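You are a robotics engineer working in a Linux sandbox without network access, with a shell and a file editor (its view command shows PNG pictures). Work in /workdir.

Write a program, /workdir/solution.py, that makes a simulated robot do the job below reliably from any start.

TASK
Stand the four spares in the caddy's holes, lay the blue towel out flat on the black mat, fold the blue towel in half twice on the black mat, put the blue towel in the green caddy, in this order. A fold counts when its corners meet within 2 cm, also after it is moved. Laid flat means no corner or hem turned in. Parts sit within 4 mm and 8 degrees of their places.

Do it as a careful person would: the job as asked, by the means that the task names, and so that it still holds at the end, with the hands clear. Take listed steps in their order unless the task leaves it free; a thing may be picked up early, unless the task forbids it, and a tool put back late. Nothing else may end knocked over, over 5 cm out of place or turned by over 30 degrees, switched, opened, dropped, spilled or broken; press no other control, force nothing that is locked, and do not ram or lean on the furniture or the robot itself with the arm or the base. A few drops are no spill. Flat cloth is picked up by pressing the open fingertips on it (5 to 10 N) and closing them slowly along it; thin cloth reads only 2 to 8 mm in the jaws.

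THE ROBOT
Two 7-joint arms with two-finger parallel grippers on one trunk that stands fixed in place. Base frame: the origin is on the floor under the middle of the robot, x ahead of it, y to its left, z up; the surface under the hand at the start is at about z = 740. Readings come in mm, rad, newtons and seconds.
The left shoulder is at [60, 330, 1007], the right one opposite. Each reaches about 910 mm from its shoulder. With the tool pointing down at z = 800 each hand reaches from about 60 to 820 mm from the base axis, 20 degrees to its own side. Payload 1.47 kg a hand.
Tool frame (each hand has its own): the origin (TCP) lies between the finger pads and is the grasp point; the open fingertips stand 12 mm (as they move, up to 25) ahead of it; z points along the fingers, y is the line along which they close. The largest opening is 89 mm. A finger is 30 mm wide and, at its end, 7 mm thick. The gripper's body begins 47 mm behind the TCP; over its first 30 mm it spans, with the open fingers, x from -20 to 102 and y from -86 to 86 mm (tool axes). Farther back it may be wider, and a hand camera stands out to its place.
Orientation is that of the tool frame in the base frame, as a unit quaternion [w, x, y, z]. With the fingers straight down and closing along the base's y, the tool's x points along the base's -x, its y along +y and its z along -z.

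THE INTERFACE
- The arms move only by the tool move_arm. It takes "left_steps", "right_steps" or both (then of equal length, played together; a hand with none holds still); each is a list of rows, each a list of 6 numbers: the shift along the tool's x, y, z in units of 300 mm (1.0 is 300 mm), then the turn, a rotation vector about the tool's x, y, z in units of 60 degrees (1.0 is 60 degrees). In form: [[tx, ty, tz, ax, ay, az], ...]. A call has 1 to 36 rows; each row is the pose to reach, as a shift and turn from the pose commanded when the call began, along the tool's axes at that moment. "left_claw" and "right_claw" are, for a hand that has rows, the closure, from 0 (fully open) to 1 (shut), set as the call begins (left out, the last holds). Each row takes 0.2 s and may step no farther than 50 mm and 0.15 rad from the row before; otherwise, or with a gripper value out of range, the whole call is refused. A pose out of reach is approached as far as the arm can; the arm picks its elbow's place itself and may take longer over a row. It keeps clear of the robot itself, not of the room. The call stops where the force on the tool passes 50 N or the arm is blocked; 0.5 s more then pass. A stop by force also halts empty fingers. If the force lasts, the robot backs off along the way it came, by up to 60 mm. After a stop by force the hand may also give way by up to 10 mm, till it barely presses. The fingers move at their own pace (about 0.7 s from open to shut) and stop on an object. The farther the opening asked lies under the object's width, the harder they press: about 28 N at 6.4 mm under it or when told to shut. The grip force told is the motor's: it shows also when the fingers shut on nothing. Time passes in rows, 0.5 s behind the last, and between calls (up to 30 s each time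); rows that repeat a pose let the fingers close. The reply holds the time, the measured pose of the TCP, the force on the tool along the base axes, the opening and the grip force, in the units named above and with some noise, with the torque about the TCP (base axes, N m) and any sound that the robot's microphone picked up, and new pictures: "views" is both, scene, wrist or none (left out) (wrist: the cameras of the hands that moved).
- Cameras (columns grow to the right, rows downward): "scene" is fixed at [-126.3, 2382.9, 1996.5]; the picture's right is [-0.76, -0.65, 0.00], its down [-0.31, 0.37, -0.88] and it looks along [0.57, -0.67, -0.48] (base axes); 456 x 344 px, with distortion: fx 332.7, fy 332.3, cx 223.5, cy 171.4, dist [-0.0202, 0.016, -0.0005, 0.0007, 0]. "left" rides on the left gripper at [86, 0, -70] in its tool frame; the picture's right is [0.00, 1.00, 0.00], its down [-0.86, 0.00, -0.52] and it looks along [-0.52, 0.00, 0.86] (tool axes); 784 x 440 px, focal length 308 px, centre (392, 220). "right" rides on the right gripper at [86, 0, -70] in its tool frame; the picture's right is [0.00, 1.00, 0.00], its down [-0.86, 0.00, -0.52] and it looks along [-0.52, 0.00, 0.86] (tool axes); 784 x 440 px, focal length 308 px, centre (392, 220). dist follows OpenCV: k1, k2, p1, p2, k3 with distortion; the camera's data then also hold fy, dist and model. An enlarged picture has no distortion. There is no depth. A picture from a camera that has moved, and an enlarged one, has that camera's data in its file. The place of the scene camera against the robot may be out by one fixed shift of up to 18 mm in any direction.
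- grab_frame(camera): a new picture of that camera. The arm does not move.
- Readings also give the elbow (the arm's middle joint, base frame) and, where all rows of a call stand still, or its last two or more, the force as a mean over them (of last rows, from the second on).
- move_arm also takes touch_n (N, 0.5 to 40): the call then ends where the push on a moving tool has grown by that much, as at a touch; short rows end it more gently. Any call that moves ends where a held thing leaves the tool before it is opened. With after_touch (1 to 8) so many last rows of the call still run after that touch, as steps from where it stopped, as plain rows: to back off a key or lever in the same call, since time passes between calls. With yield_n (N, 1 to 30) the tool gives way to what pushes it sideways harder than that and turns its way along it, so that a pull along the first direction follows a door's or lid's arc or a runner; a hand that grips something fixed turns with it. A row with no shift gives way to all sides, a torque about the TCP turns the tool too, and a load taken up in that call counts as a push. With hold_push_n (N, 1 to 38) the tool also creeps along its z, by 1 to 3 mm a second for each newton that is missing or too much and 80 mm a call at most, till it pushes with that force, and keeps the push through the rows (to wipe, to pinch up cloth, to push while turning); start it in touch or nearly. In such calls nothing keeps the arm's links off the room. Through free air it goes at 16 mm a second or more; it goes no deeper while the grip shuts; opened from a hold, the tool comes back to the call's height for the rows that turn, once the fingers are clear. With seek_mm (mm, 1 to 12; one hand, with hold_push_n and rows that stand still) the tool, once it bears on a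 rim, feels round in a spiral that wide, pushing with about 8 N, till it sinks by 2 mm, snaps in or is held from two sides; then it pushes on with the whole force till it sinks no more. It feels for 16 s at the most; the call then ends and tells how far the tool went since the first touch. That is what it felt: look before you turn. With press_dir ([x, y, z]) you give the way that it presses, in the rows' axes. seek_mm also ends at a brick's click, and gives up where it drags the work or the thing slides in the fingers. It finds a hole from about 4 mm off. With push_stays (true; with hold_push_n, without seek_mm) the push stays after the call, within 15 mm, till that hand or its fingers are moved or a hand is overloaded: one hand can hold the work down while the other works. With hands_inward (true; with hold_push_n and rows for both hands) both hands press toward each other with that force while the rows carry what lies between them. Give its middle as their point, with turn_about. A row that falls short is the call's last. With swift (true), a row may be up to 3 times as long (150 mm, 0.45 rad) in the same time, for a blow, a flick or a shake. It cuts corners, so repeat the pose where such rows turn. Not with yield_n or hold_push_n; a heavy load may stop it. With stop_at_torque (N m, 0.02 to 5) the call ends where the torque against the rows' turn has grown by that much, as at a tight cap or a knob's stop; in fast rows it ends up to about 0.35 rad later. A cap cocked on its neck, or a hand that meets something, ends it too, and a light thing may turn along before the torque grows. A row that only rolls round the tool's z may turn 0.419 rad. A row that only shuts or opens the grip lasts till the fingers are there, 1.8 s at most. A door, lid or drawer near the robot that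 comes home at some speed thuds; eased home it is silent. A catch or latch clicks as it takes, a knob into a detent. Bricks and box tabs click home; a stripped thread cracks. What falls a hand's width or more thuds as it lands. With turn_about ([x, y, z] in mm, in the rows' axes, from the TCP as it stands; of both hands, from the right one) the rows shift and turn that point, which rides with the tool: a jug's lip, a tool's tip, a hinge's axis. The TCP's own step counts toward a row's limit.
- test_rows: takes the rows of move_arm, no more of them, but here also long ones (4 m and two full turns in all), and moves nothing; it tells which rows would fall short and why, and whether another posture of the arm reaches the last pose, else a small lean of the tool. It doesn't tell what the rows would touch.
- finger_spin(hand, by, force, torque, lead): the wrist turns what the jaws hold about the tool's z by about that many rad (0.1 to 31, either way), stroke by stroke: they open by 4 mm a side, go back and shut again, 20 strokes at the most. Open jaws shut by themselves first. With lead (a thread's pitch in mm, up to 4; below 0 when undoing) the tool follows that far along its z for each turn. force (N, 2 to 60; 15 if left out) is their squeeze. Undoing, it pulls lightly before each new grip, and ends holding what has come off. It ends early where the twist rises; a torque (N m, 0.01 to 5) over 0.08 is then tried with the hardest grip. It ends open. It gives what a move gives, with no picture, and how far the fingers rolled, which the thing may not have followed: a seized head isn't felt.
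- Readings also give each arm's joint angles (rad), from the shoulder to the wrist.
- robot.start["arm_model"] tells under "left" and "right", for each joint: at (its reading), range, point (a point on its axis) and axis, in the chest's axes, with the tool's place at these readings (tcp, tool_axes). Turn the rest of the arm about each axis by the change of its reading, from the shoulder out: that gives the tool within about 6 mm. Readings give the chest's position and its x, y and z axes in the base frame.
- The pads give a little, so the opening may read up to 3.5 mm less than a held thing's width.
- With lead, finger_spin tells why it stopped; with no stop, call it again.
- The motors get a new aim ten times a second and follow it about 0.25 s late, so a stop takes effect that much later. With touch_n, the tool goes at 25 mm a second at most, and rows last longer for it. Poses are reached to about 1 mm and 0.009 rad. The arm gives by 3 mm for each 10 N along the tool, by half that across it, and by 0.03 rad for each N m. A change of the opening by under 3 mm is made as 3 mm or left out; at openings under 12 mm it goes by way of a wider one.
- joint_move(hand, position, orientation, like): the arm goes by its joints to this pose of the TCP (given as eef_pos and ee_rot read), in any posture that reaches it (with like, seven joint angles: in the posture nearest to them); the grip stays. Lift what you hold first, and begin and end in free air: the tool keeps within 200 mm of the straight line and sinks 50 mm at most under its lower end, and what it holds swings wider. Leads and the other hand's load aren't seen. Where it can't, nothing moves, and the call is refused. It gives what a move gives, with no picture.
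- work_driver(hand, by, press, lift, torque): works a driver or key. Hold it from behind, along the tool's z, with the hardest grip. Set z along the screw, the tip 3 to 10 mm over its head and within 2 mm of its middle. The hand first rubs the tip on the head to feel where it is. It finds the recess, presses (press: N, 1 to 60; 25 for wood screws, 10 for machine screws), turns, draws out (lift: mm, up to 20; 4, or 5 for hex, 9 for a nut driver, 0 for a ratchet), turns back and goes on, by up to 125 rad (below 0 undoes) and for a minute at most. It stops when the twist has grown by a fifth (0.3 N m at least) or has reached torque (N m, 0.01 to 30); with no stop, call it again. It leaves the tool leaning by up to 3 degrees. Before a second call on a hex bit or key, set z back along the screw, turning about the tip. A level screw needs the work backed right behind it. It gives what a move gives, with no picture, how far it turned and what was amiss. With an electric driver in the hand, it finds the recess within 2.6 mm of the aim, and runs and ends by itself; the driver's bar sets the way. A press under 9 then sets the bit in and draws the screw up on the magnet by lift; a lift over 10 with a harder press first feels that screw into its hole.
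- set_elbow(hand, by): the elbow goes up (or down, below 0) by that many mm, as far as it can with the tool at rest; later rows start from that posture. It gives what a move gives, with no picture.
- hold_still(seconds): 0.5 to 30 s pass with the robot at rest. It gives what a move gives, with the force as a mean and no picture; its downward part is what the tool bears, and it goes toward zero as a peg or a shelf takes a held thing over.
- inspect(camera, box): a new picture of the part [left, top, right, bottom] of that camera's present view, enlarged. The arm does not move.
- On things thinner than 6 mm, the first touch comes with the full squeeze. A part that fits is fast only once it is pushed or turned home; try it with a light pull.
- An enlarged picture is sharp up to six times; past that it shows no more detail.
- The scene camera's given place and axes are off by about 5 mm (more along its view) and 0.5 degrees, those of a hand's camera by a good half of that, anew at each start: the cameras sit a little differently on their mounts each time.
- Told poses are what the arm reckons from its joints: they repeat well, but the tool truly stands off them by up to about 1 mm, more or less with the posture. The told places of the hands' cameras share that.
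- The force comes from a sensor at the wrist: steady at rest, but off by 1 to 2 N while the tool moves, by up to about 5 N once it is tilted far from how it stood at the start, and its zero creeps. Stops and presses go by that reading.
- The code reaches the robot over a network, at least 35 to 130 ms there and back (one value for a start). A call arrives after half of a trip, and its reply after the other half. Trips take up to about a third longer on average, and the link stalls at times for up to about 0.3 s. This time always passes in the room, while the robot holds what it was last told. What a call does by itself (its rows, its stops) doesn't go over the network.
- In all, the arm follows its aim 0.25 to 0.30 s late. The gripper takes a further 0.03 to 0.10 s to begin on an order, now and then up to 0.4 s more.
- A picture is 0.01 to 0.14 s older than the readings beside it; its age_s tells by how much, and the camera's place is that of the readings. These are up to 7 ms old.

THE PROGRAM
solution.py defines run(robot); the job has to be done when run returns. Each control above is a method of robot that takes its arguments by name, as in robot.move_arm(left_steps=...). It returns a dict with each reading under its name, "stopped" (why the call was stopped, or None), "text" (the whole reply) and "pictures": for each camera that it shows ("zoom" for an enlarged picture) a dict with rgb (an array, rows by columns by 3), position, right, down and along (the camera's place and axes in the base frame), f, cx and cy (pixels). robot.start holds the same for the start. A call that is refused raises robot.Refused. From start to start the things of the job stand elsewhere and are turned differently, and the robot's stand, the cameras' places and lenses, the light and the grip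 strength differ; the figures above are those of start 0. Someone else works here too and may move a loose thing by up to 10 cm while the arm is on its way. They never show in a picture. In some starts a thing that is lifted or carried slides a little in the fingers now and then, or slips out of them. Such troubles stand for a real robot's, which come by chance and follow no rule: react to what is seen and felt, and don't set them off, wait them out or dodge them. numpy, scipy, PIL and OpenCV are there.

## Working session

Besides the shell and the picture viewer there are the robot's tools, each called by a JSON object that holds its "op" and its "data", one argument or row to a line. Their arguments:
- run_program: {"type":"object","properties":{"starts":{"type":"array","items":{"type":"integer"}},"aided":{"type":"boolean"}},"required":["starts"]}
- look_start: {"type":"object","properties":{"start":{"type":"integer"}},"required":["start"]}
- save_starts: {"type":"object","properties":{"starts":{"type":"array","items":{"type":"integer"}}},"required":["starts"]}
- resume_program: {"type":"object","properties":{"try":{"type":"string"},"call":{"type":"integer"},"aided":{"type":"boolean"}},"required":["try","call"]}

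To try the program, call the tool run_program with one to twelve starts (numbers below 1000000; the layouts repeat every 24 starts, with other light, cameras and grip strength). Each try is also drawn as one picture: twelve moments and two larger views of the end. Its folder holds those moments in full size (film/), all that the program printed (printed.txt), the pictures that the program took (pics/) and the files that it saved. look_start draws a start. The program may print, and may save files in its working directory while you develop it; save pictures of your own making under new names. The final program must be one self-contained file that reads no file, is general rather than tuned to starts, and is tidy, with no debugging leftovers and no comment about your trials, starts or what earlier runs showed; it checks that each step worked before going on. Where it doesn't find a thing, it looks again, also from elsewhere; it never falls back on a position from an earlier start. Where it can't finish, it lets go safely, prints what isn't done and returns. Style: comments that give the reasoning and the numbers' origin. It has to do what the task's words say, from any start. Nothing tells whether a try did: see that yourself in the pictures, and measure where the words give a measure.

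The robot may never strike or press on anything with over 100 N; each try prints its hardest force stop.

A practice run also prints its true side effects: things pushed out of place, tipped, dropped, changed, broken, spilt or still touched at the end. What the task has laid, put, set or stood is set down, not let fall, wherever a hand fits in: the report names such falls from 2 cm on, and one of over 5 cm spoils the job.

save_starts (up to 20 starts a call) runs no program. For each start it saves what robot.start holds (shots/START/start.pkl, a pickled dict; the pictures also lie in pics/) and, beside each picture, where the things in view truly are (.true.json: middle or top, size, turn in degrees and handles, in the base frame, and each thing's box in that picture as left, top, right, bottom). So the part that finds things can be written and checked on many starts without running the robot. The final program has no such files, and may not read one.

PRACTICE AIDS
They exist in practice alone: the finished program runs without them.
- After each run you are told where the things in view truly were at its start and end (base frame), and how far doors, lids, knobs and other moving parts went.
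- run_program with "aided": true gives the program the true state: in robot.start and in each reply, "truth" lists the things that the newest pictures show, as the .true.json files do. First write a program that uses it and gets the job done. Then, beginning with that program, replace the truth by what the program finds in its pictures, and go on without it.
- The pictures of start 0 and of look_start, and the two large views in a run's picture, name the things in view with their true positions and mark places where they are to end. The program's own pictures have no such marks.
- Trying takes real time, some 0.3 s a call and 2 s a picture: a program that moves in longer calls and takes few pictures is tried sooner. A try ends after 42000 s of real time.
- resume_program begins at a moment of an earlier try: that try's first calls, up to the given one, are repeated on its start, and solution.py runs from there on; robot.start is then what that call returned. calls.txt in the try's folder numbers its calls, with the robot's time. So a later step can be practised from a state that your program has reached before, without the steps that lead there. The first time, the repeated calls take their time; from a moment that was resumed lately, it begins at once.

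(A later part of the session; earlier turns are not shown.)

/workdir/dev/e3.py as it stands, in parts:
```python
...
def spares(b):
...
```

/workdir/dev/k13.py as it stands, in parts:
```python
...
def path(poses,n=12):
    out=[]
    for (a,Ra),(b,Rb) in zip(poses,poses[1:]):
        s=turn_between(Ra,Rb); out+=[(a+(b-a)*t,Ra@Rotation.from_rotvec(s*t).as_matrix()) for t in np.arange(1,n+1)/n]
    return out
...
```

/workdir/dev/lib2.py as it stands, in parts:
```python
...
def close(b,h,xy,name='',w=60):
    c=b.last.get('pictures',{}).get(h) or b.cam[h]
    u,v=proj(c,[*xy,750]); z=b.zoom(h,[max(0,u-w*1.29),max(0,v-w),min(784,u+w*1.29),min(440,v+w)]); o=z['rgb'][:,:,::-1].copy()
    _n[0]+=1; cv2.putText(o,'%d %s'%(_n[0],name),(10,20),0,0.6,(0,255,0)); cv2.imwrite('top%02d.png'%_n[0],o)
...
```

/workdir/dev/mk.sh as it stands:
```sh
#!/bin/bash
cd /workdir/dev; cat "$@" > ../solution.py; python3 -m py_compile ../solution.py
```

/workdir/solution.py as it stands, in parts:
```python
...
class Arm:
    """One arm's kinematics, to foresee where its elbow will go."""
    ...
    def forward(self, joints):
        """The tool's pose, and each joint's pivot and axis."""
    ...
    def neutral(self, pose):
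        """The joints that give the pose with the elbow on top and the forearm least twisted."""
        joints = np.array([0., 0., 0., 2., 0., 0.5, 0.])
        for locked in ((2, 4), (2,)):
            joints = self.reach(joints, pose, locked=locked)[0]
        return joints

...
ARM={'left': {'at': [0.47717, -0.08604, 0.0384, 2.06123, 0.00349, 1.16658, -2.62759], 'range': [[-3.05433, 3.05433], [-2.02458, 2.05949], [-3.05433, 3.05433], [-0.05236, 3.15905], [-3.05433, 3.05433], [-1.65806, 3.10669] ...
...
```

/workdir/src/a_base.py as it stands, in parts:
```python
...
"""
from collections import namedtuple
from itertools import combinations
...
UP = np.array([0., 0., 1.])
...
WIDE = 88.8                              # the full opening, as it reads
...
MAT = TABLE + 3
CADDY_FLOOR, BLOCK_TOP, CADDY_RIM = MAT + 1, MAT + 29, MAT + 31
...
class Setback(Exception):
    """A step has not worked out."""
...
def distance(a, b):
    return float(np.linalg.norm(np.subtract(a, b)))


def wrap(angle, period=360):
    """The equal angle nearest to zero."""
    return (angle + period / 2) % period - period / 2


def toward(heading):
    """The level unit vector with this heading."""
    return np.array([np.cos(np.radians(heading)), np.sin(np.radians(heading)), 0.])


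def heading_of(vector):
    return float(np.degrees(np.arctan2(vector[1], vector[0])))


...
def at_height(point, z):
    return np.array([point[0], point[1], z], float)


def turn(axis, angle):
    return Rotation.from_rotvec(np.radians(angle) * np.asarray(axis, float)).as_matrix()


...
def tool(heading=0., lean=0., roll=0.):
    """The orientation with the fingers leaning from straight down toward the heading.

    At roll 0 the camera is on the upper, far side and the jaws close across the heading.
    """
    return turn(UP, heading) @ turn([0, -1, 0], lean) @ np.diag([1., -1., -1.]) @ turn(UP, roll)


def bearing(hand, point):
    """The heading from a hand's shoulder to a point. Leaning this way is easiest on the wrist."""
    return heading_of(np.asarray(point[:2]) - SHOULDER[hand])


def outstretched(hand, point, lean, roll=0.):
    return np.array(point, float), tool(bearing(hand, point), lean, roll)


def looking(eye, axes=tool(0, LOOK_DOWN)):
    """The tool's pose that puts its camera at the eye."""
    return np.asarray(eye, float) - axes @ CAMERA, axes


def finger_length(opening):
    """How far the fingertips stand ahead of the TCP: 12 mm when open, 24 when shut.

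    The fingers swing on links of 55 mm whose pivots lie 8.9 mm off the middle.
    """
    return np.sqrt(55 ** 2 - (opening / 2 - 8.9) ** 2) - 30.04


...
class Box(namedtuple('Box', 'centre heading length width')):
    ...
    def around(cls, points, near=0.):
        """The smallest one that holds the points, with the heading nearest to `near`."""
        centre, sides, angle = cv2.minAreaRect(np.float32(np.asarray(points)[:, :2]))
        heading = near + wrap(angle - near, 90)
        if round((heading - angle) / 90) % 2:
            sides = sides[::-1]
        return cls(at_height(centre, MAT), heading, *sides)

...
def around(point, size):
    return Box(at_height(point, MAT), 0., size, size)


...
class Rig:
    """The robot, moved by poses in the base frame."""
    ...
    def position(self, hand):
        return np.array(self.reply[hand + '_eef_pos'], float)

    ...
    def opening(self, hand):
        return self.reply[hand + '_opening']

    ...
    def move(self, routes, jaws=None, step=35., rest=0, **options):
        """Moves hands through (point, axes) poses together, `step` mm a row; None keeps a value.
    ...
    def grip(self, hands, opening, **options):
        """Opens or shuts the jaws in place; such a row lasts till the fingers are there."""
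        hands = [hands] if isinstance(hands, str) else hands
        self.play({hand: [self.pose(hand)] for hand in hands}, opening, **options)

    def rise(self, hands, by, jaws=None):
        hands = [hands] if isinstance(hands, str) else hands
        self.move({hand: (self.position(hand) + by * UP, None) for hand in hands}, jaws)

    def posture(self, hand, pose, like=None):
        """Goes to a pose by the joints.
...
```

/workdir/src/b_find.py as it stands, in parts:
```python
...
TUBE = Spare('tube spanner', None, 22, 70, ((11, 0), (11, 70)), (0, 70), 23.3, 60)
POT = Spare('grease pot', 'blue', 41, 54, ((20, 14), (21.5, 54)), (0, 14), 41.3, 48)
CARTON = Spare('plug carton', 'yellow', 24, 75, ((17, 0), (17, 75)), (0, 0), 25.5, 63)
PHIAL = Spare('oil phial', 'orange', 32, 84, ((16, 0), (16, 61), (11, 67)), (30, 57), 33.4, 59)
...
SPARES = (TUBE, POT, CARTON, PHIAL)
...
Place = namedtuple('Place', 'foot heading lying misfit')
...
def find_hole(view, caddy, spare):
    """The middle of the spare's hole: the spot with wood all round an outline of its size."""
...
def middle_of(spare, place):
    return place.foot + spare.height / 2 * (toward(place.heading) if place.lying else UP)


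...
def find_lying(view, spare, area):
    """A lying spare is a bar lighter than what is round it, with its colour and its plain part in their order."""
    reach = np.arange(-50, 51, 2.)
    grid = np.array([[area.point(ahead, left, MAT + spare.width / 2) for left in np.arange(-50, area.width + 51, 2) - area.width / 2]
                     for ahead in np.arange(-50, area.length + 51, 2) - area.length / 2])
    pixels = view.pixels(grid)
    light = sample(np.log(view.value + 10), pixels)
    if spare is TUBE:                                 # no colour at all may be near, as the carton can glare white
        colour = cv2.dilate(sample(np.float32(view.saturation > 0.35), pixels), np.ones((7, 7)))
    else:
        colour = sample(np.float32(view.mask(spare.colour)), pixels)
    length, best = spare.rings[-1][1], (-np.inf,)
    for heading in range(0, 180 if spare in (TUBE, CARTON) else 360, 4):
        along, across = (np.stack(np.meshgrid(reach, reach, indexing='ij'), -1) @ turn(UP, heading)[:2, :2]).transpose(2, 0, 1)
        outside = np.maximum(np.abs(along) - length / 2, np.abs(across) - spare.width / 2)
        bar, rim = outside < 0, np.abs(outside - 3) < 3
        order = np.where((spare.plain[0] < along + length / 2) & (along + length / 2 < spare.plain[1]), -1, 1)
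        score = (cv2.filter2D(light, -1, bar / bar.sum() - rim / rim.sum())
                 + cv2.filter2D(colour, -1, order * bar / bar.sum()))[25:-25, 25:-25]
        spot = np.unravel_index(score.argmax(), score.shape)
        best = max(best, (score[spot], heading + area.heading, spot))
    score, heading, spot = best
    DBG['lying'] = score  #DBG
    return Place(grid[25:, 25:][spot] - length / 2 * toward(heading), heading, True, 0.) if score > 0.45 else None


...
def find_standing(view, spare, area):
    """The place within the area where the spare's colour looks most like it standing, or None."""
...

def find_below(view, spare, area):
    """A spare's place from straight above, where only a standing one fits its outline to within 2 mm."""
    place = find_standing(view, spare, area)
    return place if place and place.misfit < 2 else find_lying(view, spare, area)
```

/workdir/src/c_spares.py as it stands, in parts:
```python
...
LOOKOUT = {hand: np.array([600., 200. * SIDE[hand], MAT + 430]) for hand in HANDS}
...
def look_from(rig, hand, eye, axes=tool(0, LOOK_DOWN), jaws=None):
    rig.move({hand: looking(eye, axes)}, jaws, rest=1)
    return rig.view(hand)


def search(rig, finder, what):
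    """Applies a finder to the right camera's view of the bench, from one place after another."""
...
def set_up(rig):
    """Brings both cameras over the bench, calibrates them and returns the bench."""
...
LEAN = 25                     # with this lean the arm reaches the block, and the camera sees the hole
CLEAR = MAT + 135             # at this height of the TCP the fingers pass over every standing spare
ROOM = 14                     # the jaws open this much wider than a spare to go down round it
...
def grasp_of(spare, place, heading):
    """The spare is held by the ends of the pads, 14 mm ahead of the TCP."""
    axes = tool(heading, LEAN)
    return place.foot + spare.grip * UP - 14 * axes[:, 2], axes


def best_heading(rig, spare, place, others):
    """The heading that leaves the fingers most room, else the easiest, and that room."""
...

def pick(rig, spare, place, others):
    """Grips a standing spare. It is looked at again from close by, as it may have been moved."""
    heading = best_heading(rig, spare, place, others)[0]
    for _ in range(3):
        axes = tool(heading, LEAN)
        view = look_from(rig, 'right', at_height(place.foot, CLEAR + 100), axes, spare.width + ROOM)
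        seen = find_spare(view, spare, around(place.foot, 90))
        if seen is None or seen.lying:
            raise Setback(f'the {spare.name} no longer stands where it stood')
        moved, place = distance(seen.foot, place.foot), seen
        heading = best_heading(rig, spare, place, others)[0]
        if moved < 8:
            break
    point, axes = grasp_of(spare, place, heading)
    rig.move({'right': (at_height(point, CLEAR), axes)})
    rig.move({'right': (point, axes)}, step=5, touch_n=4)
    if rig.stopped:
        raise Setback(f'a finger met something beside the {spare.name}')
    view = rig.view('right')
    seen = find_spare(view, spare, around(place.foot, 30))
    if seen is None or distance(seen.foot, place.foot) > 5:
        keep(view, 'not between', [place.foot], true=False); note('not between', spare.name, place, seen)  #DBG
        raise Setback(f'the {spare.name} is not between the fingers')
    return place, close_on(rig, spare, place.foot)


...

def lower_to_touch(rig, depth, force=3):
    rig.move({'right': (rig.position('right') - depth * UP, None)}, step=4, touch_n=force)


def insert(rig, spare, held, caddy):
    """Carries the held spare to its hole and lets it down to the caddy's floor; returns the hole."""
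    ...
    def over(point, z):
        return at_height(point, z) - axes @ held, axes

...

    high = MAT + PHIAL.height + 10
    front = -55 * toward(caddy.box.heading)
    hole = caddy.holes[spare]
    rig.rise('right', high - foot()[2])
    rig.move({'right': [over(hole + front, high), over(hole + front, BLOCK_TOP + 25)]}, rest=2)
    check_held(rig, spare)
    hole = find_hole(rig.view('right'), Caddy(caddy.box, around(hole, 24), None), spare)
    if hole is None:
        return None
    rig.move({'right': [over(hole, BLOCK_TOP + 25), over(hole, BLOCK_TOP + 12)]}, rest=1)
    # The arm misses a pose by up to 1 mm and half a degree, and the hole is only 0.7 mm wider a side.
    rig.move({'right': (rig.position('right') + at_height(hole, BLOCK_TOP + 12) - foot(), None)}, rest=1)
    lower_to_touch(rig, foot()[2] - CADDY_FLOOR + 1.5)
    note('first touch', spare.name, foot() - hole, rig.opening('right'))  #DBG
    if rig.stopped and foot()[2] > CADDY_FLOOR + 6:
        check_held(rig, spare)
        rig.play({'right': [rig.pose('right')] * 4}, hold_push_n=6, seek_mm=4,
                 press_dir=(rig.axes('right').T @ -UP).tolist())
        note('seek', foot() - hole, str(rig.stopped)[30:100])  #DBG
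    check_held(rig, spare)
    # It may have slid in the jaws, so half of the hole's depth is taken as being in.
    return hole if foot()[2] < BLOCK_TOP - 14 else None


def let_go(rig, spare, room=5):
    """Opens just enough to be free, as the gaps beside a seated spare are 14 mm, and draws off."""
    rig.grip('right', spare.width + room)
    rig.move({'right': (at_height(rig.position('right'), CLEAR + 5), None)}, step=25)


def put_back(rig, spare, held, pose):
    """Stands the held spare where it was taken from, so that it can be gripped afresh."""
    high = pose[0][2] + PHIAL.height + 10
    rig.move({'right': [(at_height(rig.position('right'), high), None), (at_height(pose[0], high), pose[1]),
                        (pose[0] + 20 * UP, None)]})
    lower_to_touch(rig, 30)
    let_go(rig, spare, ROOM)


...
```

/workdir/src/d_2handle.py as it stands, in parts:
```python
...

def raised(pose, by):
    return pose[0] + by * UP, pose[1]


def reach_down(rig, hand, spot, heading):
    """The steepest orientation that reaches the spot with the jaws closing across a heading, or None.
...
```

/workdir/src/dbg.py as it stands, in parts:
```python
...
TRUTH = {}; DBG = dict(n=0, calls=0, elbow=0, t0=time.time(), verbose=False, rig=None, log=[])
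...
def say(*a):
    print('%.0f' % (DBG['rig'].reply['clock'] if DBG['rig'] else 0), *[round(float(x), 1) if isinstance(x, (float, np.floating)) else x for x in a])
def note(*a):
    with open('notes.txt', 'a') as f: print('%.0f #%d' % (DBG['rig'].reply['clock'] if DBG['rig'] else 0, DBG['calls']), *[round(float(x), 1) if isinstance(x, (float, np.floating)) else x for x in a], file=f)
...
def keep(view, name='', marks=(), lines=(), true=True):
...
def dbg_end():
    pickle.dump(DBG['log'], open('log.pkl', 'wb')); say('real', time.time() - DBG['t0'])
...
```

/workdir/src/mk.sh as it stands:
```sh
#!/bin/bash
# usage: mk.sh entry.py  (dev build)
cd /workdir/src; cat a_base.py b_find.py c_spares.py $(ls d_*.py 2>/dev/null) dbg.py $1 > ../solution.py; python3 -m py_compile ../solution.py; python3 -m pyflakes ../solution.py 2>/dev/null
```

```bash
cd /workdir/src; python3 - <<'E'
s=open('b_find.py').read()
s=s.replace("if score > 0.45 else None","if score > 0.62 else None")
a=s.index("def find_below")
s=s[:a]+'''def find_below(view, spare, area):
    """A spare's place from straight above, where only a standing one fits its outline to within 2 mm."""
    place = find_standing(view, spare, area)
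    lies = place.misfit > 2 if place else spare is TUBE
    return find_lying(view, spare, area) if lies else place
'''
open('b_find.py','w').write(s)

s=open('c_spares.py').read()
a=s.index("def pick(rig"); b=s.index("def lower_to_touch")
s=s[:a]+'''def look_down_on(rig, spare, place, others):
    """A spare's place from close above it; it may have been moved or have fallen over."""
    for _ in range(3):
        middle = at_height(middle_of(spare, place), CLEAR + 100)
        view = look_from(rig, 'right', middle, tool(best_heading(rig, spare, place, others)[0], LEAN), spare.width + ROOM)
        place = find_below(view, spare, around(middle, 110))
        if place is None:
            raise Setback(f'the {spare.name} is no longer where it was')
        if distance(middle_of(spare, place)[:2], middle[:2]) < 8:
            break
    return place


def holds(rig, spare):
    return -1.8 < rig.opening('right') - spare.width < 3


def check_held(rig, spare):
    if not holds(rig, spare):
        raise Setback(f'the {spare.name} is not in the jaws')


def go_round(rig, spare, pose):
    """Lowers the open fingers on either side of a spare, gently, in case it has been moved."""
    rig.move({'right': pose}, step=5, touch_n=4)
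    if rig.stopped:
        raise Setback(f'a finger met something beside the {spare.name}')


def close_on(rig, spare, point):
    """Closes the jaws; returns where the given point of the spare then is in the tool's frame."""
    # 3 mm under the width holds firmly and spares the carton.
    rig.grip('right', spare.width - 3)
    check_held(rig, spare)
    held = rig.axes('right').T @ (point - rig.position('right'))
    return held * [1, 0, 1]                        # the jaws have centred it


def pick(rig, spare, place, others):
    """Grips a standing spare; returns where its foot is in the tool's frame."""
    point, axes = grasp_of(spare, place, best_heading(rig, spare, place, others)[0])
    rig.move({'right': (at_height(point, CLEAR), axes)})
    go_round(rig, spare, (point, axes))
    view = rig.view('right')
    seen = find_standing(view, spare, around(place.foot, 30))
    note('between', spare.name, seen and (seen.foot - place.foot, seen.misfit))  #DBG
    if seen is None or distance(seen.foot, place.foot) > 6:
        keep(view, 'not between', [place.foot], true=False)  #DBG
        raise Setback(f'the {spare.name} is not between the fingers')
    return close_on(rig, spare, place.foot)


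'''+s[b:]
s=s.replace('''    if hole is None:
        return None
    rig.move({'right': [over(hole, BLOCK_TOP + 25)''','''    if hole is None:
        raise Setback(f'the hole for the {spare.name} is no longer where it was')
    rig.move({'right': [over(hole, BLOCK_TOP + 25)''')
s=s.replace('''    return hole if foot()[2] < BLOCK_TOP - 14 else None
''','''    if foot()[2] > BLOCK_TOP - 14:
        raise Setback(f'the {spare.name} did not go into its hole')
    return hole
''')
a=s.index("def put_back")
s=s[:a]+'''def put_back(rig, spare, pose):
    """Stands the held spare where it was taken from, so that it can be gripped afresh."""
    high = pose[0][2] + PHIAL.height + 10
    rig.move({'right': [(at_height(rig.position('right'), high), None), (at_height(pose[0], high), pose[1]),
                        raised(pose, 20)]})
    lower_to_touch(rig, 30)
    let_go(rig, spare, ROOM)


def seat(rig, spare, place, others, caddy):
    held = pick(rig, spare, place, others)
    taken = rig.pose('right')
    try:
        hole = insert(rig, spare, held, caddy)
    except Setback:
        if holds(rig, spare):
            put_back(rig, spare, taken)
        raise
    let_go(rig, spare)
    # From straight above only its top shows, and that has to lie over the hole.
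    view = look_from(rig, 'right', at_height(hole, CLEAR + 108), tool(caddy.box.heading - 20 * (spare is TUBE), LEAN))
    seen = find_standing(view, spare, around(hole, 36))
    note('seated', spare.name, seen and (seen.foot - hole, seen.misfit))  #DBG
    if seen is None or distance(seen.foot[:2], hole[:2]) > 5:
        keep(view, 'not seated')  #DBG
        raise Setback(f'the {spare.name} does not stand in its hole')


WAIST = 35                    # this far from its foot, any of the spares is near its balance


def grip_lying(rig, spare, waist, axes, opening):
    """Grips a lying spare with the fingertips 3 mm over the mat; returns the pose."""
    pose = at_height(waist, MAT + 3 + 15 * abs(axes[2, 0])) - finger_length(spare.width) * axes[:, 2], axes
    rig.move({'right': [raised(pose, 110), raised(pose, 45)]}, opening)
    go_round(rig, spare, pose)
    close_on(rig, spare, waist)
    return pose


def line_up(rig, spare, place, spot):
    """Lays a fallen spare on the spot, along the arm's bearing; returns its new place."""
    waist = place.foot + WAIST * toward(place.heading)
    easy = bearing('right', waist)
    axes = reach_down(rig, 'right', waist, easy + wrap(place.heading - easy, 180))
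    if axes is None:
        raise Setback(f'the {spare.name} lies out of reach')
    # Where the reach keeps the jaws askew to it, they open wider and turn it as they close.
    askew = wrap(place.heading - heading_of(axes[:, 0]))
    slant = np.radians(min(abs(wrap(askew, 180)), 50))
    point = grip_lying(rig, spare, waist, axes, spare.width / np.cos(slant) + 30 * np.tan(slant) + ROOM)[0]
    swing = turn(UP, bearing('right', spot) - heading_of(axes[:, 0]))
    goal = at_height(spot, waist[2]) + swing @ (point - waist), swing @ axes
    rig.move({'right': [raised((point, axes), 50), raised(goal, 50), raised(goal, 8)]})
    lower_to_touch(rig, 9)
    check_held(rig, spare)
    let_go(rig, spare, ROOM)
    heading = bearing('right', spot) + 180 * (abs(askew) > 90)
    return Place(at_height(spot, waist[2]) - WAIST * toward(heading), heading, True, 0.)


def stand_up(rig, spare, place):
    """Stands up a spare that lies along the arm's bearing, by a quarter turn of the wrist."""
    waist = place.foot + WAIST * toward(place.heading)
    easy = bearing('right', waist)
    # Leaning back by more than this, the camera would come too near the mat.
    first, last = (-20, 70) if abs(wrap(place.heading - easy)) < 90 else (60, -30)
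    rest = outstretched('right', at_height(waist, CLEAR + 20), 10)
    rig.posture('right', rest)
    point, axes = grip_lying(rig, spare, waist, tool(easy, first), spare.width + ROOM)
    upright = tool(easy, last)
    goal = at_height(waist, MAT) - upright @ axes.T @ (place.foot - point), upright
    rig.move({'right': [raised((point, axes), 45), raised(goal, 35), raised(goal, 12)]})
    lower_to_touch(rig, 25)
    check_held(rig, spare)
    let_go(rig, spare, ROOM)
    rig.move({'right': rest})


def raise_fallen(rig, spare, place, others, mat, feet):
    """Stands a fallen spare up on the near part of the mat, where the hand can lean both ways."""
    # The ends of the tube and the carton look alike, but the foot stays near to where it was.
    middle = middle_of(spare, place)
    if spare in (TUBE, CARTON) and (middle - feet.get(spare, place.foot)) @ toward(place.heading) < 0:
        place = place._replace(foot=2 * middle - place.foot, heading=place.heading + 180)
    spot = max((mat.point(-115, left) for left in (-80, -30, 20)),
               key=lambda spot: min([150] + [distance(spot, middle_of(*other)) for other in others.items()]))
    place = line_up(rig, spare, place, spot)
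    feet[spare] = place.foot
    stand_up(rig, spare, place)


def survey_holes(rig):
    """Finds the caddy with the holes that are empty, and the spares that stand in the others."""
    caddy = search(rig, find_caddy, 'the caddy')
    view = look_from(rig, 'right', caddy.block.point(-40, 10, CLEAR + 125))
    holes = {spare: find_hole(view, caddy, spare) for spare in SPARES}
    seated = [spare for spare in SPARES if holes[spare] is None and find_standing(view, spare, caddy.block)]
    return caddy._replace(holes={spare: hole for spare, hole in holes.items() if hole is not None}), seated


def survey_spares(rig, mat, wanted):
    """Roughly where the wanted spares are. They may have been moved 100 mm, or have fallen off the mat."""
    area = mat._replace(length=mat.length + 40, width=mat.width + 160)
    places = {}

    def finder(view):
        for spare in wanted:
            place = places.get(spare) or find_standing(view, spare, area) or spare is TUBE and find_lying(view, spare, area)
            if place:
                places[spare] = place
        keep(view, 'survey', [middle_of(s, p) for s, p in places.items()], true=False)  #DBG
        return places if len(places) == len(wanted) else None

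    try:
        return search(rig, finder, 'a spare')
    except Setback:
        return places


def free_right_hand(rig):
    """Sets down what the right hand holds and rises clear of the spares."""
    if rig.reply['right_grip_force'] > 5 and rig.opening('right') > TUBE.width - 2:
        lower_to_touch(rig, max(rig.position('right')[2] - MAT - 25, 1))
    rig.grip('right', min(rig.opening('right') + 8, WIDE))
    rig.move({'right': (at_height(rig.position('right'), max(CLEAR + 40, rig.position('right')[2])), None)})


def stand_spares(rig, mat):
    """Seats one spare after another; returns the names of those that it could not."""
    wanted, caddy = list(SPARES), None
    feet, fallen, setbacks = {}, set(), Counter()
    for _ in range(DBG.get('goes', 24)):
        spare = None
        try:
            if caddy is None:
                caddy, seated = survey_holes(rig)
                wanted = [spare for spare in wanted if spare not in seated]
            if not wanted:
                break
            places = survey_spares(rig, mat, wanted)
            others = {spare: {s: p for s, p in places.items() if s is not spare} for spare in places}
            ready = [spare for spare in wanted if spare in places and spare in caddy.holes]
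            if not ready:
                raise Setback('no spare with an empty hole is to be seen')
            # Take the first in order round which the fingers have 4 mm, else the one with most room.
            # The fallen need much room and so come last; one that keeps failing gives way to the others.
            spare = max(ready, key=lambda s: min(best_heading(rig, s, places[s], others[s])[1], 4)
                        - 100 * (s in fallen) - 20 * (setbacks[s] // 2))
            place = look_down_on(rig, spare, places[spare], others[spare])
            note('place', spare.name, place.foot, place.heading, place.lying, place.misfit, TRUTH.get(spare.name, {}).get('centre'))  #DBG
            if not place.lying:
                feet[spare] = place.foot
                seat(rig, spare, place, others[spare], caddy)
                wanted.remove(spare)
            elif fallen | {spare} >= set(ready) or spare in fallen:
                raise_fallen(rig, spare, place, others[spare], mat, feet)
                fallen.discard(spare)
            else:
                fallen.add(spare)
        except Setback as setback:
            print(f'Trying again: {setback}.')
            note('SETBACK', setback)  #DBG
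            caddy = None
            setbacks[spare] += 1
            free_right_hand(rig)
    return [spare.name for spare in wanted]
'''
open('c_spares.py','w').write(s)
s=open('a_base.py').read()
s=s.replace("from collections import namedtuple","from collections import Counter, namedtuple")
s=s.replace('''def looking(eye''','''def raised(pose, by):
    return pose[0] + by * UP, pose[1]


def looking(eye''')
open('a_base.py','w').write(s)
s=open('d_2handle.py').read()
s=s.replace('''def raised(pose, by):
    return pose[0] + by * UP, pose[1]


''','')
open('d_2handle.py','w').write(s)
E
cat > e8.py <<'E'
def topple(rig, mat, n=2):
    places = survey_spares(rig, mat, SPARES)
    rng = np.random.default_rng(int(abs(places[POT].foot[0] * 7)))
    for i in rng.permutation(4)[:n]:
        spare = SPARES[i]
        others = {s: p for s, p in places.items() if s is not spare}
        try:
            place = look_down_on(rig, spare, places[spare], others); FEET[spare] = place.foot
            held = pick(rig, spare, place, others); del places[spare]
            foot = place.foot; h = bearing('right', foot) + rng.uniform(-15, 15); k = rng.integers(3) if foot[0] < 680 else 0
            rig.rise('right', 100)
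            axes = [tool(h, 65), turn(toward(h), 40) @ tool(h, 25), turn(toward(h), -40) @ tool(h, 25)][k]
            p = at_height(foot, MAT + 14) - axes @ held
            rig.move({'right': [(p + 100 * UP, axes), (p + 15 * UP, axes)]}); lower_to_touch(rig, 25)
            rig.grip('right', spare.width + 30); rig.move({'right': (rig.position('right') - 40 * axes[:, 2], None)})
        except Setback as e: note(e)
        rig.rise('right', 100)
        rig.posture('right', looking(LOOKOUT['right']))
    note('TOPPLED')
FEET = {}
def run(robot):
    rig = Rig(robot); bench = set_up(rig); note('edge', bench.edge)
    try:
        topple(rig, bench.mat)
        DBG['feet'] = FEET; DBG['goes'] = 14
        say(stand_spares(rig, bench.mat))
        keep(look_from(rig, 'right', LOOKOUT['right']), 'end')
        say({k: t['tilt'] for k, t in TRUTH.items() if 'tilt' in t})
    except Setback as e: say(e)
    finally: dbg_end()
E
sed -i "s/    feet, fallen, setbacks = {}, set(), Counter()/&\n    feet = DBG.get('feet', feet)  #DBG/" c_spares.py; ./mk.sh e8.py; cat ../dev/k13.py | head -30
```

```text
import sys; sys.path.insert(0,'/workdir')
from solution import *
np.set_printoptions(precision=2)
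A={h:Arm(ARM[h],np.array(ARM['chest'])) for h in HANDS}
def path(poses,n=12):
    out=[]
    for (a,Ra),(b,Rb) in zip(poses,poses[1:]):
        s=turn_between(Ra,Rb); out+=[(a+(b-a)*t,Ra@Rotation.from_rotvec(s*t).as_matrix()) for t in np.arange(1,n+1)/n]
    return out
for K in (0.25,0.35,0.45,0.55):
 def bf(hand, tip, pitch, opening=0.):
    axes = turn([0, 1, 0], pitch) @ turn(UP, K*bearing(hand,(540,tip[1]))) @ tool(0, 90, -90 * SIDE[hand])
    return np.array(tip, float) - axes @ [0, -SIDE[hand] * opening / 2, finger_length(opening)], axes
 for mid in (-105,-85,-65):
  for h,y in (('right',mid-72),('left',mid+72)):
    st=np.array([470,y,742.])
    P=[outstretched(h,(500,y,MAT+230),15,-90*SIDE[h]),outstretched(h,(460,y,MAT+130),55,-90*SIDE[h])]+[bf(h,(480-b,y,742+u),29,75) for b,u in ((50,40),(50,-42),(7,-42),(14,0))]+[bf(h,st+part*np.array([207,0,0])+up*UP,pitch) for part,up,pitch in TURN_OVER]
    j=A[h].neutral(P[0]); J=[];E=[];W=[]
    for p in path(P,10):
        j,e=A[h].reach(j,p); J.append(j); f=A[h].forward(j); E.append(f[2][3]); W.append(f[2][5])
    J=np.array(J);E=np.array(E);W=np.array(W)
    print(K,mid,h,'j3',J[:,2].min().round(1),J[:,2].max().round(1),'j4',J[:,3].max().round(2),'j5',J[:,4].min().round(1),J[:,4].max().round(1),'j6',J[:,5].min().round(2),'elbow y',E[:,1].min().round(),E[:,1].max().round(),'low',E[29].round(),W[29].round(),'maxstep',np.abs(np.diff(J,axis=0)).max().round(2))
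```

```bash
cd /workdir/dev; cat > k20.py <<'E'
import sys; sys.path.insert(0,'/workdir')
from solution import *
np.set_printoptions(precision=2)
A=Arm(ARM['right'],np.array(ARM['chest']))
for y in (-165,-115,-65):
  for lean,z in ((10,155),(-30,60),(-30,140),(-20,140),(60,28),(70,42),(70,140)):
    p=outstretched('right',(575+(15 if lean<0 else -25),y,MAT+z),lean); j=A.neutral(p); f=A.forward(j)
    print(y,lean,z,round(distance(f[0],p[0]),1),j,f[2][3].round(),f[2][5].round())
E
python3 k20.py
```

```text
-165 10 155 0.1 [0.32 0.12 0.   2.15 0.   0.69 0.  ] [ 144. -302. 1291.] [ 438. -203. 1128.]
-165 -30 60 0.0 [0.3  0.96 0.   1.06 0.   1.65 0.  ] [ 318. -250. 1133.] [ 645. -148. 1055.]
-165 -30 140 0.2 [0.3  0.89 0.   0.94 0.   1.83 0.  ] [ 310. -252. 1150.] [ 645. -148. 1135.]
-165 -20 140 0.1 [0.3  0.67 0.   1.31 0.   1.51 0.  ] [ 273. -264. 1205.] [ 602. -161. 1141.]
-165 60 28 0.2 [ 0.32  0.78  0.    2.52  0.   -1.21  0.  ] [ 290. -253. 1179.] [ 311. -246.  829.]
-165 70 42 0.1 [ 0.32  0.9   0.    2.47  0.   -1.45  0.  ] [ 308. -247. 1149.] [ 306. -247.  798.]
-165 70 140 0.1 [ 0.32  0.5   0.    2.66  0.   -1.23  0.  ] [ 236. -271. 1240.] [ 306. -247.  896.]
-115 10 155 0.2 [0.41 0.18 0.   2.08 0.   0.71 0.  ] [ 155. -288. 1286.] [ 442. -163. 1128.]
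-115 -30 60 0.0 [0.39 1.06 0.   0.87 0.   1.73 0.  ] [ 321. -224. 1104.] [ 643.  -93. 1055.]
-115 -30 140 0.2 [0.39 1.03 0.   0.7  0.   1.94 0.  ] [ 318. -225. 1112.] [ 643.  -94. 1135.]
-115 -20 140 0.2 [0.39 0.74 0.   1.19 0.   1.56 0.  ] [ 279. -241. 1188.] [ 602. -110. 1141.]
-115 60 28 0.1 [ 0.41  0.78  0.    2.47  0.   -1.16  0.  ] [ 284. -232. 1178.] [ 320. -216.  829.]
-115 70 42 0.1 [ 0.41  0.9   0.    2.42  0.   -1.4   0.  ] [ 300. -225. 1149.] [ 314. -219.  798.]
-115 70 140 0.1 [ 0.41  0.52  0.    2.6   0.   -1.19  0.  ] [ 234. -254. 1236.] [ 314. -219.  896.]
-65 10 155 0.0 [0.5  0.25 0.   1.99 0.   0.73 0.  ] [ 168. -272. 1279.] [ 446. -121. 1128.]
-65 -30 60 1.1 [0.46 1.32 0.   0.4  0.   1.94 0.  ] [ 326. -197. 1029.] [ 639.  -41. 1055.]
-65 -30 140 11.9 [0.46 1.12 0.   0.54 0.   1.99 0.  ] [ 317. -202. 1087.] [ 628.  -46. 1133.]
-65 -20 140 0.0 [0.46 0.85 0.   1.   0.   1.64 0.  ] [ 288. -216. 1161.] [ 602.  -59. 1141.]
-65 60 28 0.1 [ 0.5  0.8  0.   2.4  0.  -1.1  0. ] [ 276. -213. 1175.] [ 329. -185.  829.]
-65 70 42 0.0 [ 0.5   0.9   0.    2.36  0.   -1.34  0.  ] [ 291. -205. 1147.] [ 323. -188.  798.]
-65 70 140 0.1 [ 0.5   0.54  0.    2.52  0.   -1.14  0.  ] [ 232. -237. 1232.] [ 323. -188.  896.]
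```

```bash
cd /workdir/src; sed -i 's/mat.point(-115, left) for left in (-80, -30, 20)/mat.point(-120, left) for left in (-70, -115, -25)/' c_spares.py; ./mk.sh e8.py
```

```text
(no output)
```

{"op": "run_program", "data": {
  "starts": [0,1,2,4,6,15,21,23],
  "aided": true
}}

```text
start 0: the program ran to its end; ended at 266 s after 162 calls; force stops 0; side effects: none; picture: runs/089_start0/film.png
truly, at the start (base frame, mm): grease pot middle [671.0, -43.0, 770.0], turned -97.0 degrees; oil phial middle [623.0, -106.0, 785.0], turned -69.0 degrees; plug carton middle [727.0, -104.0, 780.0], turned -80.0 degrees; tube spanner middle [583.0, -192.0, 778.0], turned -89.0 degrees; blue towel middle [727.0, 218.0, 759.0], its own corners [[699.0, 221.0, 741.0], [672.0, 152.0, 765.0], [665.0, 182.0, 772.0], [830.0, 277.0, 741.0]], 23% lying open; black mat top [690.0, -85.0, 743.0], turned -90.0 degrees; green caddy top [648.0, -405.0, 744.0], turned -90.0 degrees; green caddy middle [675.0, -405.0, 757.0], turned -90.0 degrees
truly, at the end (base frame, mm): grease pot middle [795.0, -343.0, 771.0], turned -108.0 degrees; oil phial middle [794.0, -392.0, 786.0], turned 33.0 degrees; plug carton middle [795.0, -436.0, 781.0], turned -90.0 degrees; tube spanner middle [795.0, -475.0, 779.0], turned -125.0 degrees; blue towel middle [727.0, 218.0, 759.0], its own corners [[699.0, 221.0, 741.0], [672.0, 152.0, 765.0], [665.0, 182.0, 772.0], [830.0, 277.0, 741.0]], 23% lying open; black mat top [690.0, -85.0, 743.0], turned -90.0 degrees; green caddy top [647.0, -406.0, 744.0], turned -90.0 degrees; green caddy middle [674.0, -406.0, 757.0], turned -90.0 degrees
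263 []
266 {'grease pot': 0, 'oil phial': 0, 'plug carton': 0, 'tube spanner': 0, 'green caddy': 0}
266 real 235.7

start 1: the program ran to its end; ended at 323 s after 193 calls; force stops 0; side effects: none; picture: runs/089_start1/film.png
truly, at the start (base frame, mm): grease pot middle [620.0, -47.0, 770.0], turned -89.0 degrees; oil phial middle [707.0, -102.0, 785.0], turned -69.0 degrees; plug carton middle [709.0, -173.0, 780.0], turned -66.0 degrees; tube spanner middle [586.0, -175.0, 778.0], turned -71.0 degrees; blue towel middle [727.0, 218.0, 759.0], its own corners [[699.0, 221.0, 741.0], [672.0, 152.0, 765.0], [665.0, 182.0, 772.0], [830.0, 277.0, 741.0]], 23% lying open; black mat top [690.0, -85.0, 743.0], turned -90.0 degrees; green caddy top [648.0, -405.0, 744.0], turned -90.0 degrees
truly, at the end (base frame, mm): grease pot middle [795.0, -340.0, 771.0], turned -100.0 degrees; oil phial middle [795.0, -391.0, 786.0], turned -79.0 degrees; plug carton middle [795.0, -435.0, 781.0], turned -89.0 degrees; tube spanner middle [795.0, -474.0, 779.0], turned -153.0 degrees; blue towel middle [727.0, 218.0, 759.0], its own corners [[699.0, 221.0, 741.0], [672.0, 152.0, 765.0], [665.0, 182.0, 772.0], [830.0, 277.0, 741.0]], 23% lying open; black mat top [690.0, -85.0, 743.0], turned -90.0 degrees; green caddy top [648.0, -405.0, 744.0], turned -90.0 degrees; green caddy middle [675.0, -405.0, 757.0], turned -90.0 degrees
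Trying again: the plug carton did not go into its hole.
320 []
323 {'grease pot': 0, 'oil phial': 0, 'plug carton': 0, 'tube spanner': 0, 'green caddy': 0}
323 real 286.7

start 2: the program ran to its end; ended at 268 s after 176 calls; force stops 0; side effects: none; picture: runs/089_start2/film.png
truly, at the start (base frame, mm): grease pot middle [667.0, 8.0, 770.0], turned -114.0 degrees; oil phial middle [695.0, -90.0, 785.0], turned -99.0 degrees; plug carton middle [683.0, -198.0, 780.0], turned -113.0 degrees; tube spanner middle [627.0, -121.0, 778.0], turned -95.0 degrees; blue towel middle [727.0, 218.0, 759.0], its own corners [[699.0, 221.0, 741.0], [672.0, 152.0, 765.0], [665.0, 182.0, 772.0], [830.0, 277.0, 741.0]], 23% lying open; black mat top [690.0, -85.0, 743.0], turned -90.0 degrees; green caddy top [648.0, -405.0, 744.0], turned -90.0 degrees; green caddy middle [675.0, -405.0, 757.0], turned -90.0 degrees
truly, at the end (base frame, mm): grease pot middle [796.0, -341.0, 771.0], turned 66.0 degrees; oil phial middle [796.0, -391.0, 786.0], turned -109.0 degrees; plug carton middle [795.0, -434.0, 781.0], turned -89.0 degrees; tube spanner middle [795.0, -475.0, 779.0], turned -125.0 degrees; blue towel middle [727.0, 218.0, 759.0], its own corners [[699.0, 221.0, 741.0], [672.0, 152.0, 765.0], [665.0, 182.0, 772.0], [830.0, 277.0, 741.0]], 23% lying open; black mat top [690.0, -85.0, 743.0], turned -90.0 degrees; green caddy top [648.0, -405.0, 744.0], turned -90.0 degrees; green caddy middle [675.0, -405.0, 757.0], turned -90.0 degrees
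265 []
268 {'grease pot': 0, 'oil phial': 0, 'plug carton': 0, 'tube spanner': 0, 'green caddy': 0}
268 real 212.3

start 4: the program ran to its end; ended at 249 s after 160 calls; force stops 0; side effects: none; picture: runs/089_start4/film.png
truly, at the start (base frame, mm): grease pot middle [662.0, -25.0, 770.0], turned -92.0 degrees; oil phial middle [657.0, -200.0, 785.0], turned -98.0 degrees; plug carton middle [725.0, -171.0, 780.0], turned -102.0 degrees; tube spanner middle [599.0, -175.0, 778.0], turned -108.0 degrees; blue towel middle [727.0, 218.0, 759.0], its own corners [[699.0, 221.0, 741.0], [672.0, 152.0, 765.0], [665.0, 182.0, 772.0], [830.0, 277.0, 741.0]], 23% lying open; black mat top [690.0, -85.0, 743.0], turned -90.0 degrees; green caddy top [648.0, -405.0, 744.0], turned -90.0 degrees
truly, at the end (base frame, mm): grease pot middle [794.0, -340.0, 771.0], turned -102.0 degrees; oil phial middle [795.0, -390.0, 786.0], turned -109.0 degrees; plug carton middle [795.0, -435.0, 781.0], turned -90.0 degrees; tube spanner middle [794.0, -475.0, 779.0], turned -98.0 degrees; blue towel middle [727.0, 218.0, 759.0], its own corners [[699.0, 221.0, 741.0], [672.0, 152.0, 765.0], [665.0, 182.0, 772.0], [830.0, 277.0, 741.0]], 23% lying open; black mat top [690.0, -85.0, 743.0], turned -90.0 degrees; green caddy top [647.0, -405.0, 744.0], turned -90.0 degrees; green caddy middle [674.0, -405.0, 757.0], turned -90.0 degrees
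245 []
248 {'grease pot': 0, 'oil phial': 0, 'plug carton': 0, 'tube spanner': 0, 'green caddy': 0}
248 real 195.9

start 6: the program ran to its end; ended at 299 s after 185 calls; force stops 0; side effects: none; picture: runs/089_start6/film.png
truly, at the start (base frame, mm): grease pot middle [555.0, -72.0, 770.0], turned -118.0 degrees; oil phial middle [700.0, -113.0, 785.0], turned -92.0 degrees; plug carton middle [671.0, -229.0, 780.0], turned -71.0 degrees; tube spanner middle [614.0, -135.0, 778.0], turned -111.0 degrees; blue towel middle [727.0, 218.0, 759.0], its own corners [[699.0, 221.0, 741.0], [672.0, 152.0, 765.0], [665.0, 182.0, 772.0], [830.0, 277.0, 741.0]], 23% lying open; black mat top [690.0, -85.0, 743.0], turned -90.0 degrees; green caddy top [648.0, -405.0, 744.0], turned -90.0 degrees
truly, at the end (base frame, mm): grease pot middle [795.0, -341.0, 771.0], turned -119.0 degrees; oil phial middle [796.0, -391.0, 786.0], turned -122.0 degrees; plug carton middle [795.0, -435.0, 781.0], turned -90.0 degrees; tube spanner middle [795.0, -475.0, 779.0], turned 3.0 degrees; blue towel middle [727.0, 218.0, 759.0], its own corners [[699.0, 221.0, 741.0], [672.0, 152.0, 765.0], [665.0, 182.0, 772.0], [830.0, 277.0, 741.0]], 23% lying open; black mat top [690.0, -85.0, 743.0], turned -90.0 degrees; green caddy top [648.0, -405.0, 744.0], turned -90.0 degrees; green caddy middle [675.0, -405.0, 757.0], turned -90.0 degrees
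Trying again: the plug carton did not go into its hole.
296 []
299 {'grease pot': 0, 'oil phial': 0, 'plug carton': 0, 'tube spanner': 0, 'green caddy': 0}
299 real 266.7

start 15: the program ran to its end; ended at 313 s after 205 calls; force stops 0; side effects: none; picture: runs/089_start15/film.png
truly, at the start (base frame, mm): grease pot middle [712.0, -32.0, 770.0], turned -89.0 degrees; oil phial middle [611.0, -135.0, 785.0], turned -79.0 degrees; plug carton middle [726.0, -142.0, 780.0], turned -99.0 degrees; tube spanner middle [703.0, -223.0, 778.0], turned -125.0 degrees; blue towel middle [727.0, 218.0, 759.0], its own corners [[699.0, 221.0, 741.0], [672.0, 152.0, 765.0], [665.0, 182.0, 772.0], [830.0, 277.0, 741.0]], 23% lying open; black mat top [690.0, -85.0, 743.0], turned -90.0 degrees; green caddy top [648.0, -405.0, 744.0], turned -90.0 degrees; green caddy middle [675.0, -405.0, 757.0], turned -90.0 degrees
truly, at the end (base frame, mm): grease pot middle [796.0, -343.0, 771.0], turned -90.0 degrees; oil phial middle [795.0, -392.0, 786.0], turned -30.0 degrees; plug carton middle [794.0, -435.0, 781.0], turned -90.0 degrees; tube spanner middle [795.0, -475.0, 779.0], turned -146.0 degrees; blue towel middle [727.0, 218.0, 759.0], its own corners [[699.0, 221.0, 741.0], [672.0, 152.0, 765.0], [665.0, 182.0, 772.0], [830.0, 277.0, 741.0]], 23% lying open; black mat top [690.0, -85.0, 743.0], turned -90.0 degrees; green caddy top [648.0, -406.0, 744.0], turned -90.0 degrees; green caddy middle [675.0, -406.0, 757.0], turned -90.0 degrees
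Trying again: the oil phial is not between the fingers.
Trying again: the oil phial is not between the fingers.
Trying again: the oil phial is not between the fingers.
310 []
313 {'grease pot': 0, 'oil phial': 0, 'plug carton': 0, 'tube spanner': 0, 'green caddy': 0}
313 real 251.3

start 21: the program ran to its end; ended at 285 s after 163 calls; force stops 0; side effects: none; picture: runs/089_start21/film.png
truly, at the start (base frame, mm): grease pot middle [597.0, -22.0, 770.0], turned -73.0 degrees; oil phial middle [684.0, -98.0, 785.0], turned -107.0 degrees; plug carton middle [639.0, -207.0, 780.0], turned -96.0 degrees; tube spanner middle [749.0, -205.0, 778.0], turned -53.0 degrees; blue towel middle [727.0, 218.0, 759.0], its own corners [[699.0, 221.0, 741.0], [672.0, 152.0, 765.0], [665.0, 182.0, 772.0], [830.0, 277.0, 741.0]], 23% lying open; black mat top [690.0, -85.0, 743.0], turned -90.0 degrees; green caddy top [648.0, -405.0, 744.0], turned -90.0 degrees
truly, at the end (base frame, mm): grease pot middle [796.0, -343.0, 771.0], turned -83.0 degrees; oil phial middle [794.0, -394.0, 786.0], turned -111.0 degrees; plug carton middle [794.0, -437.0, 781.0], turned -90.0 degrees; tube spanner middle [794.0, -477.0, 779.0], turned -94.0 degrees; blue towel middle [727.0, 218.0, 759.0], its own corners [[699.0, 221.0, 741.0], [672.0, 152.0, 765.0], [665.0, 182.0, 772.0], [830.0, 277.0, 741.0]], 23% lying open; black mat top [690.0, -85.0, 743.0], turned -90.0 degrees; green caddy top [647.0, -406.0, 744.0], turned -90.0 degrees; green caddy middle [674.0, -406.0, 757.0], turned -90.0 degrees
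282 []
285 {'grease pot': 0, 'oil phial': 0, 'plug carton': 0, 'tube spanner': 0, 'green caddy': 0}
285 real 253.6

start 23: the program ran to its end; ended at 273 s after 185 calls; force stops 0; side effects: none; picture: runs/089_start23/film.png
truly, at the start (base frame, mm): grease pot middle [605.0, -60.0, 770.0], turned -112.0 degrees; oil phial middle [683.0, -120.0, 785.0], turned -62.0 degrees; plug carton middle [679.0, -190.0, 780.0], turned -114.0 degrees; tube spanner middle [659.0, -234.0, 778.0], turned -102.0 degrees; blue towel middle [727.0, 218.0, 759.0], its own corners [[699.0, 221.0, 741.0], [672.0, 152.0, 765.0], [665.0, 182.0, 772.0], [830.0, 277.0, 741.0]], 23% lying open; black mat top [690.0, -85.0, 743.0], turned -90.0 degrees; green caddy top [648.0, -405.0, 744.0], turned -90.0 degrees; green caddy middle [675.0, -405.0, 757.0], turned -90.0 degrees
truly, at the end (base frame, mm): grease pot middle [795.0, -341.0, 771.0], turned 126.0 degrees; oil phial middle [795.0, -391.0, 786.0], turned -73.0 degrees; plug carton middle [796.0, -434.0, 781.0], turned -90.0 degrees; tube spanner middle [795.0, -474.0, 779.0], turned -93.0 degrees; blue towel middle [727.0, 218.0, 759.0], its own corners [[699.0, 221.0, 741.0], [672.0, 152.0, 765.0], [665.0, 182.0, 772.0], [830.0, 277.0, 741.0]], 23% lying open; black mat top [690.0, -85.0, 743.0], turned -90.0 degrees; green caddy top [648.0, -405.0, 744.0], turned -90.0 degrees; green caddy middle [675.0, -405.0, 757.0], turned -90.0 degrees
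Trying again: a move was stopped (stopped in row 3 (right hand): the held thing left the tool; the commanded pose is now the measured one).
270 []
273 {'grease pot': 0, 'oil phial': 0, 'plug carton': 0, 'tube spanner': 0, 'green caddy': 0}
273 real 221.3
```

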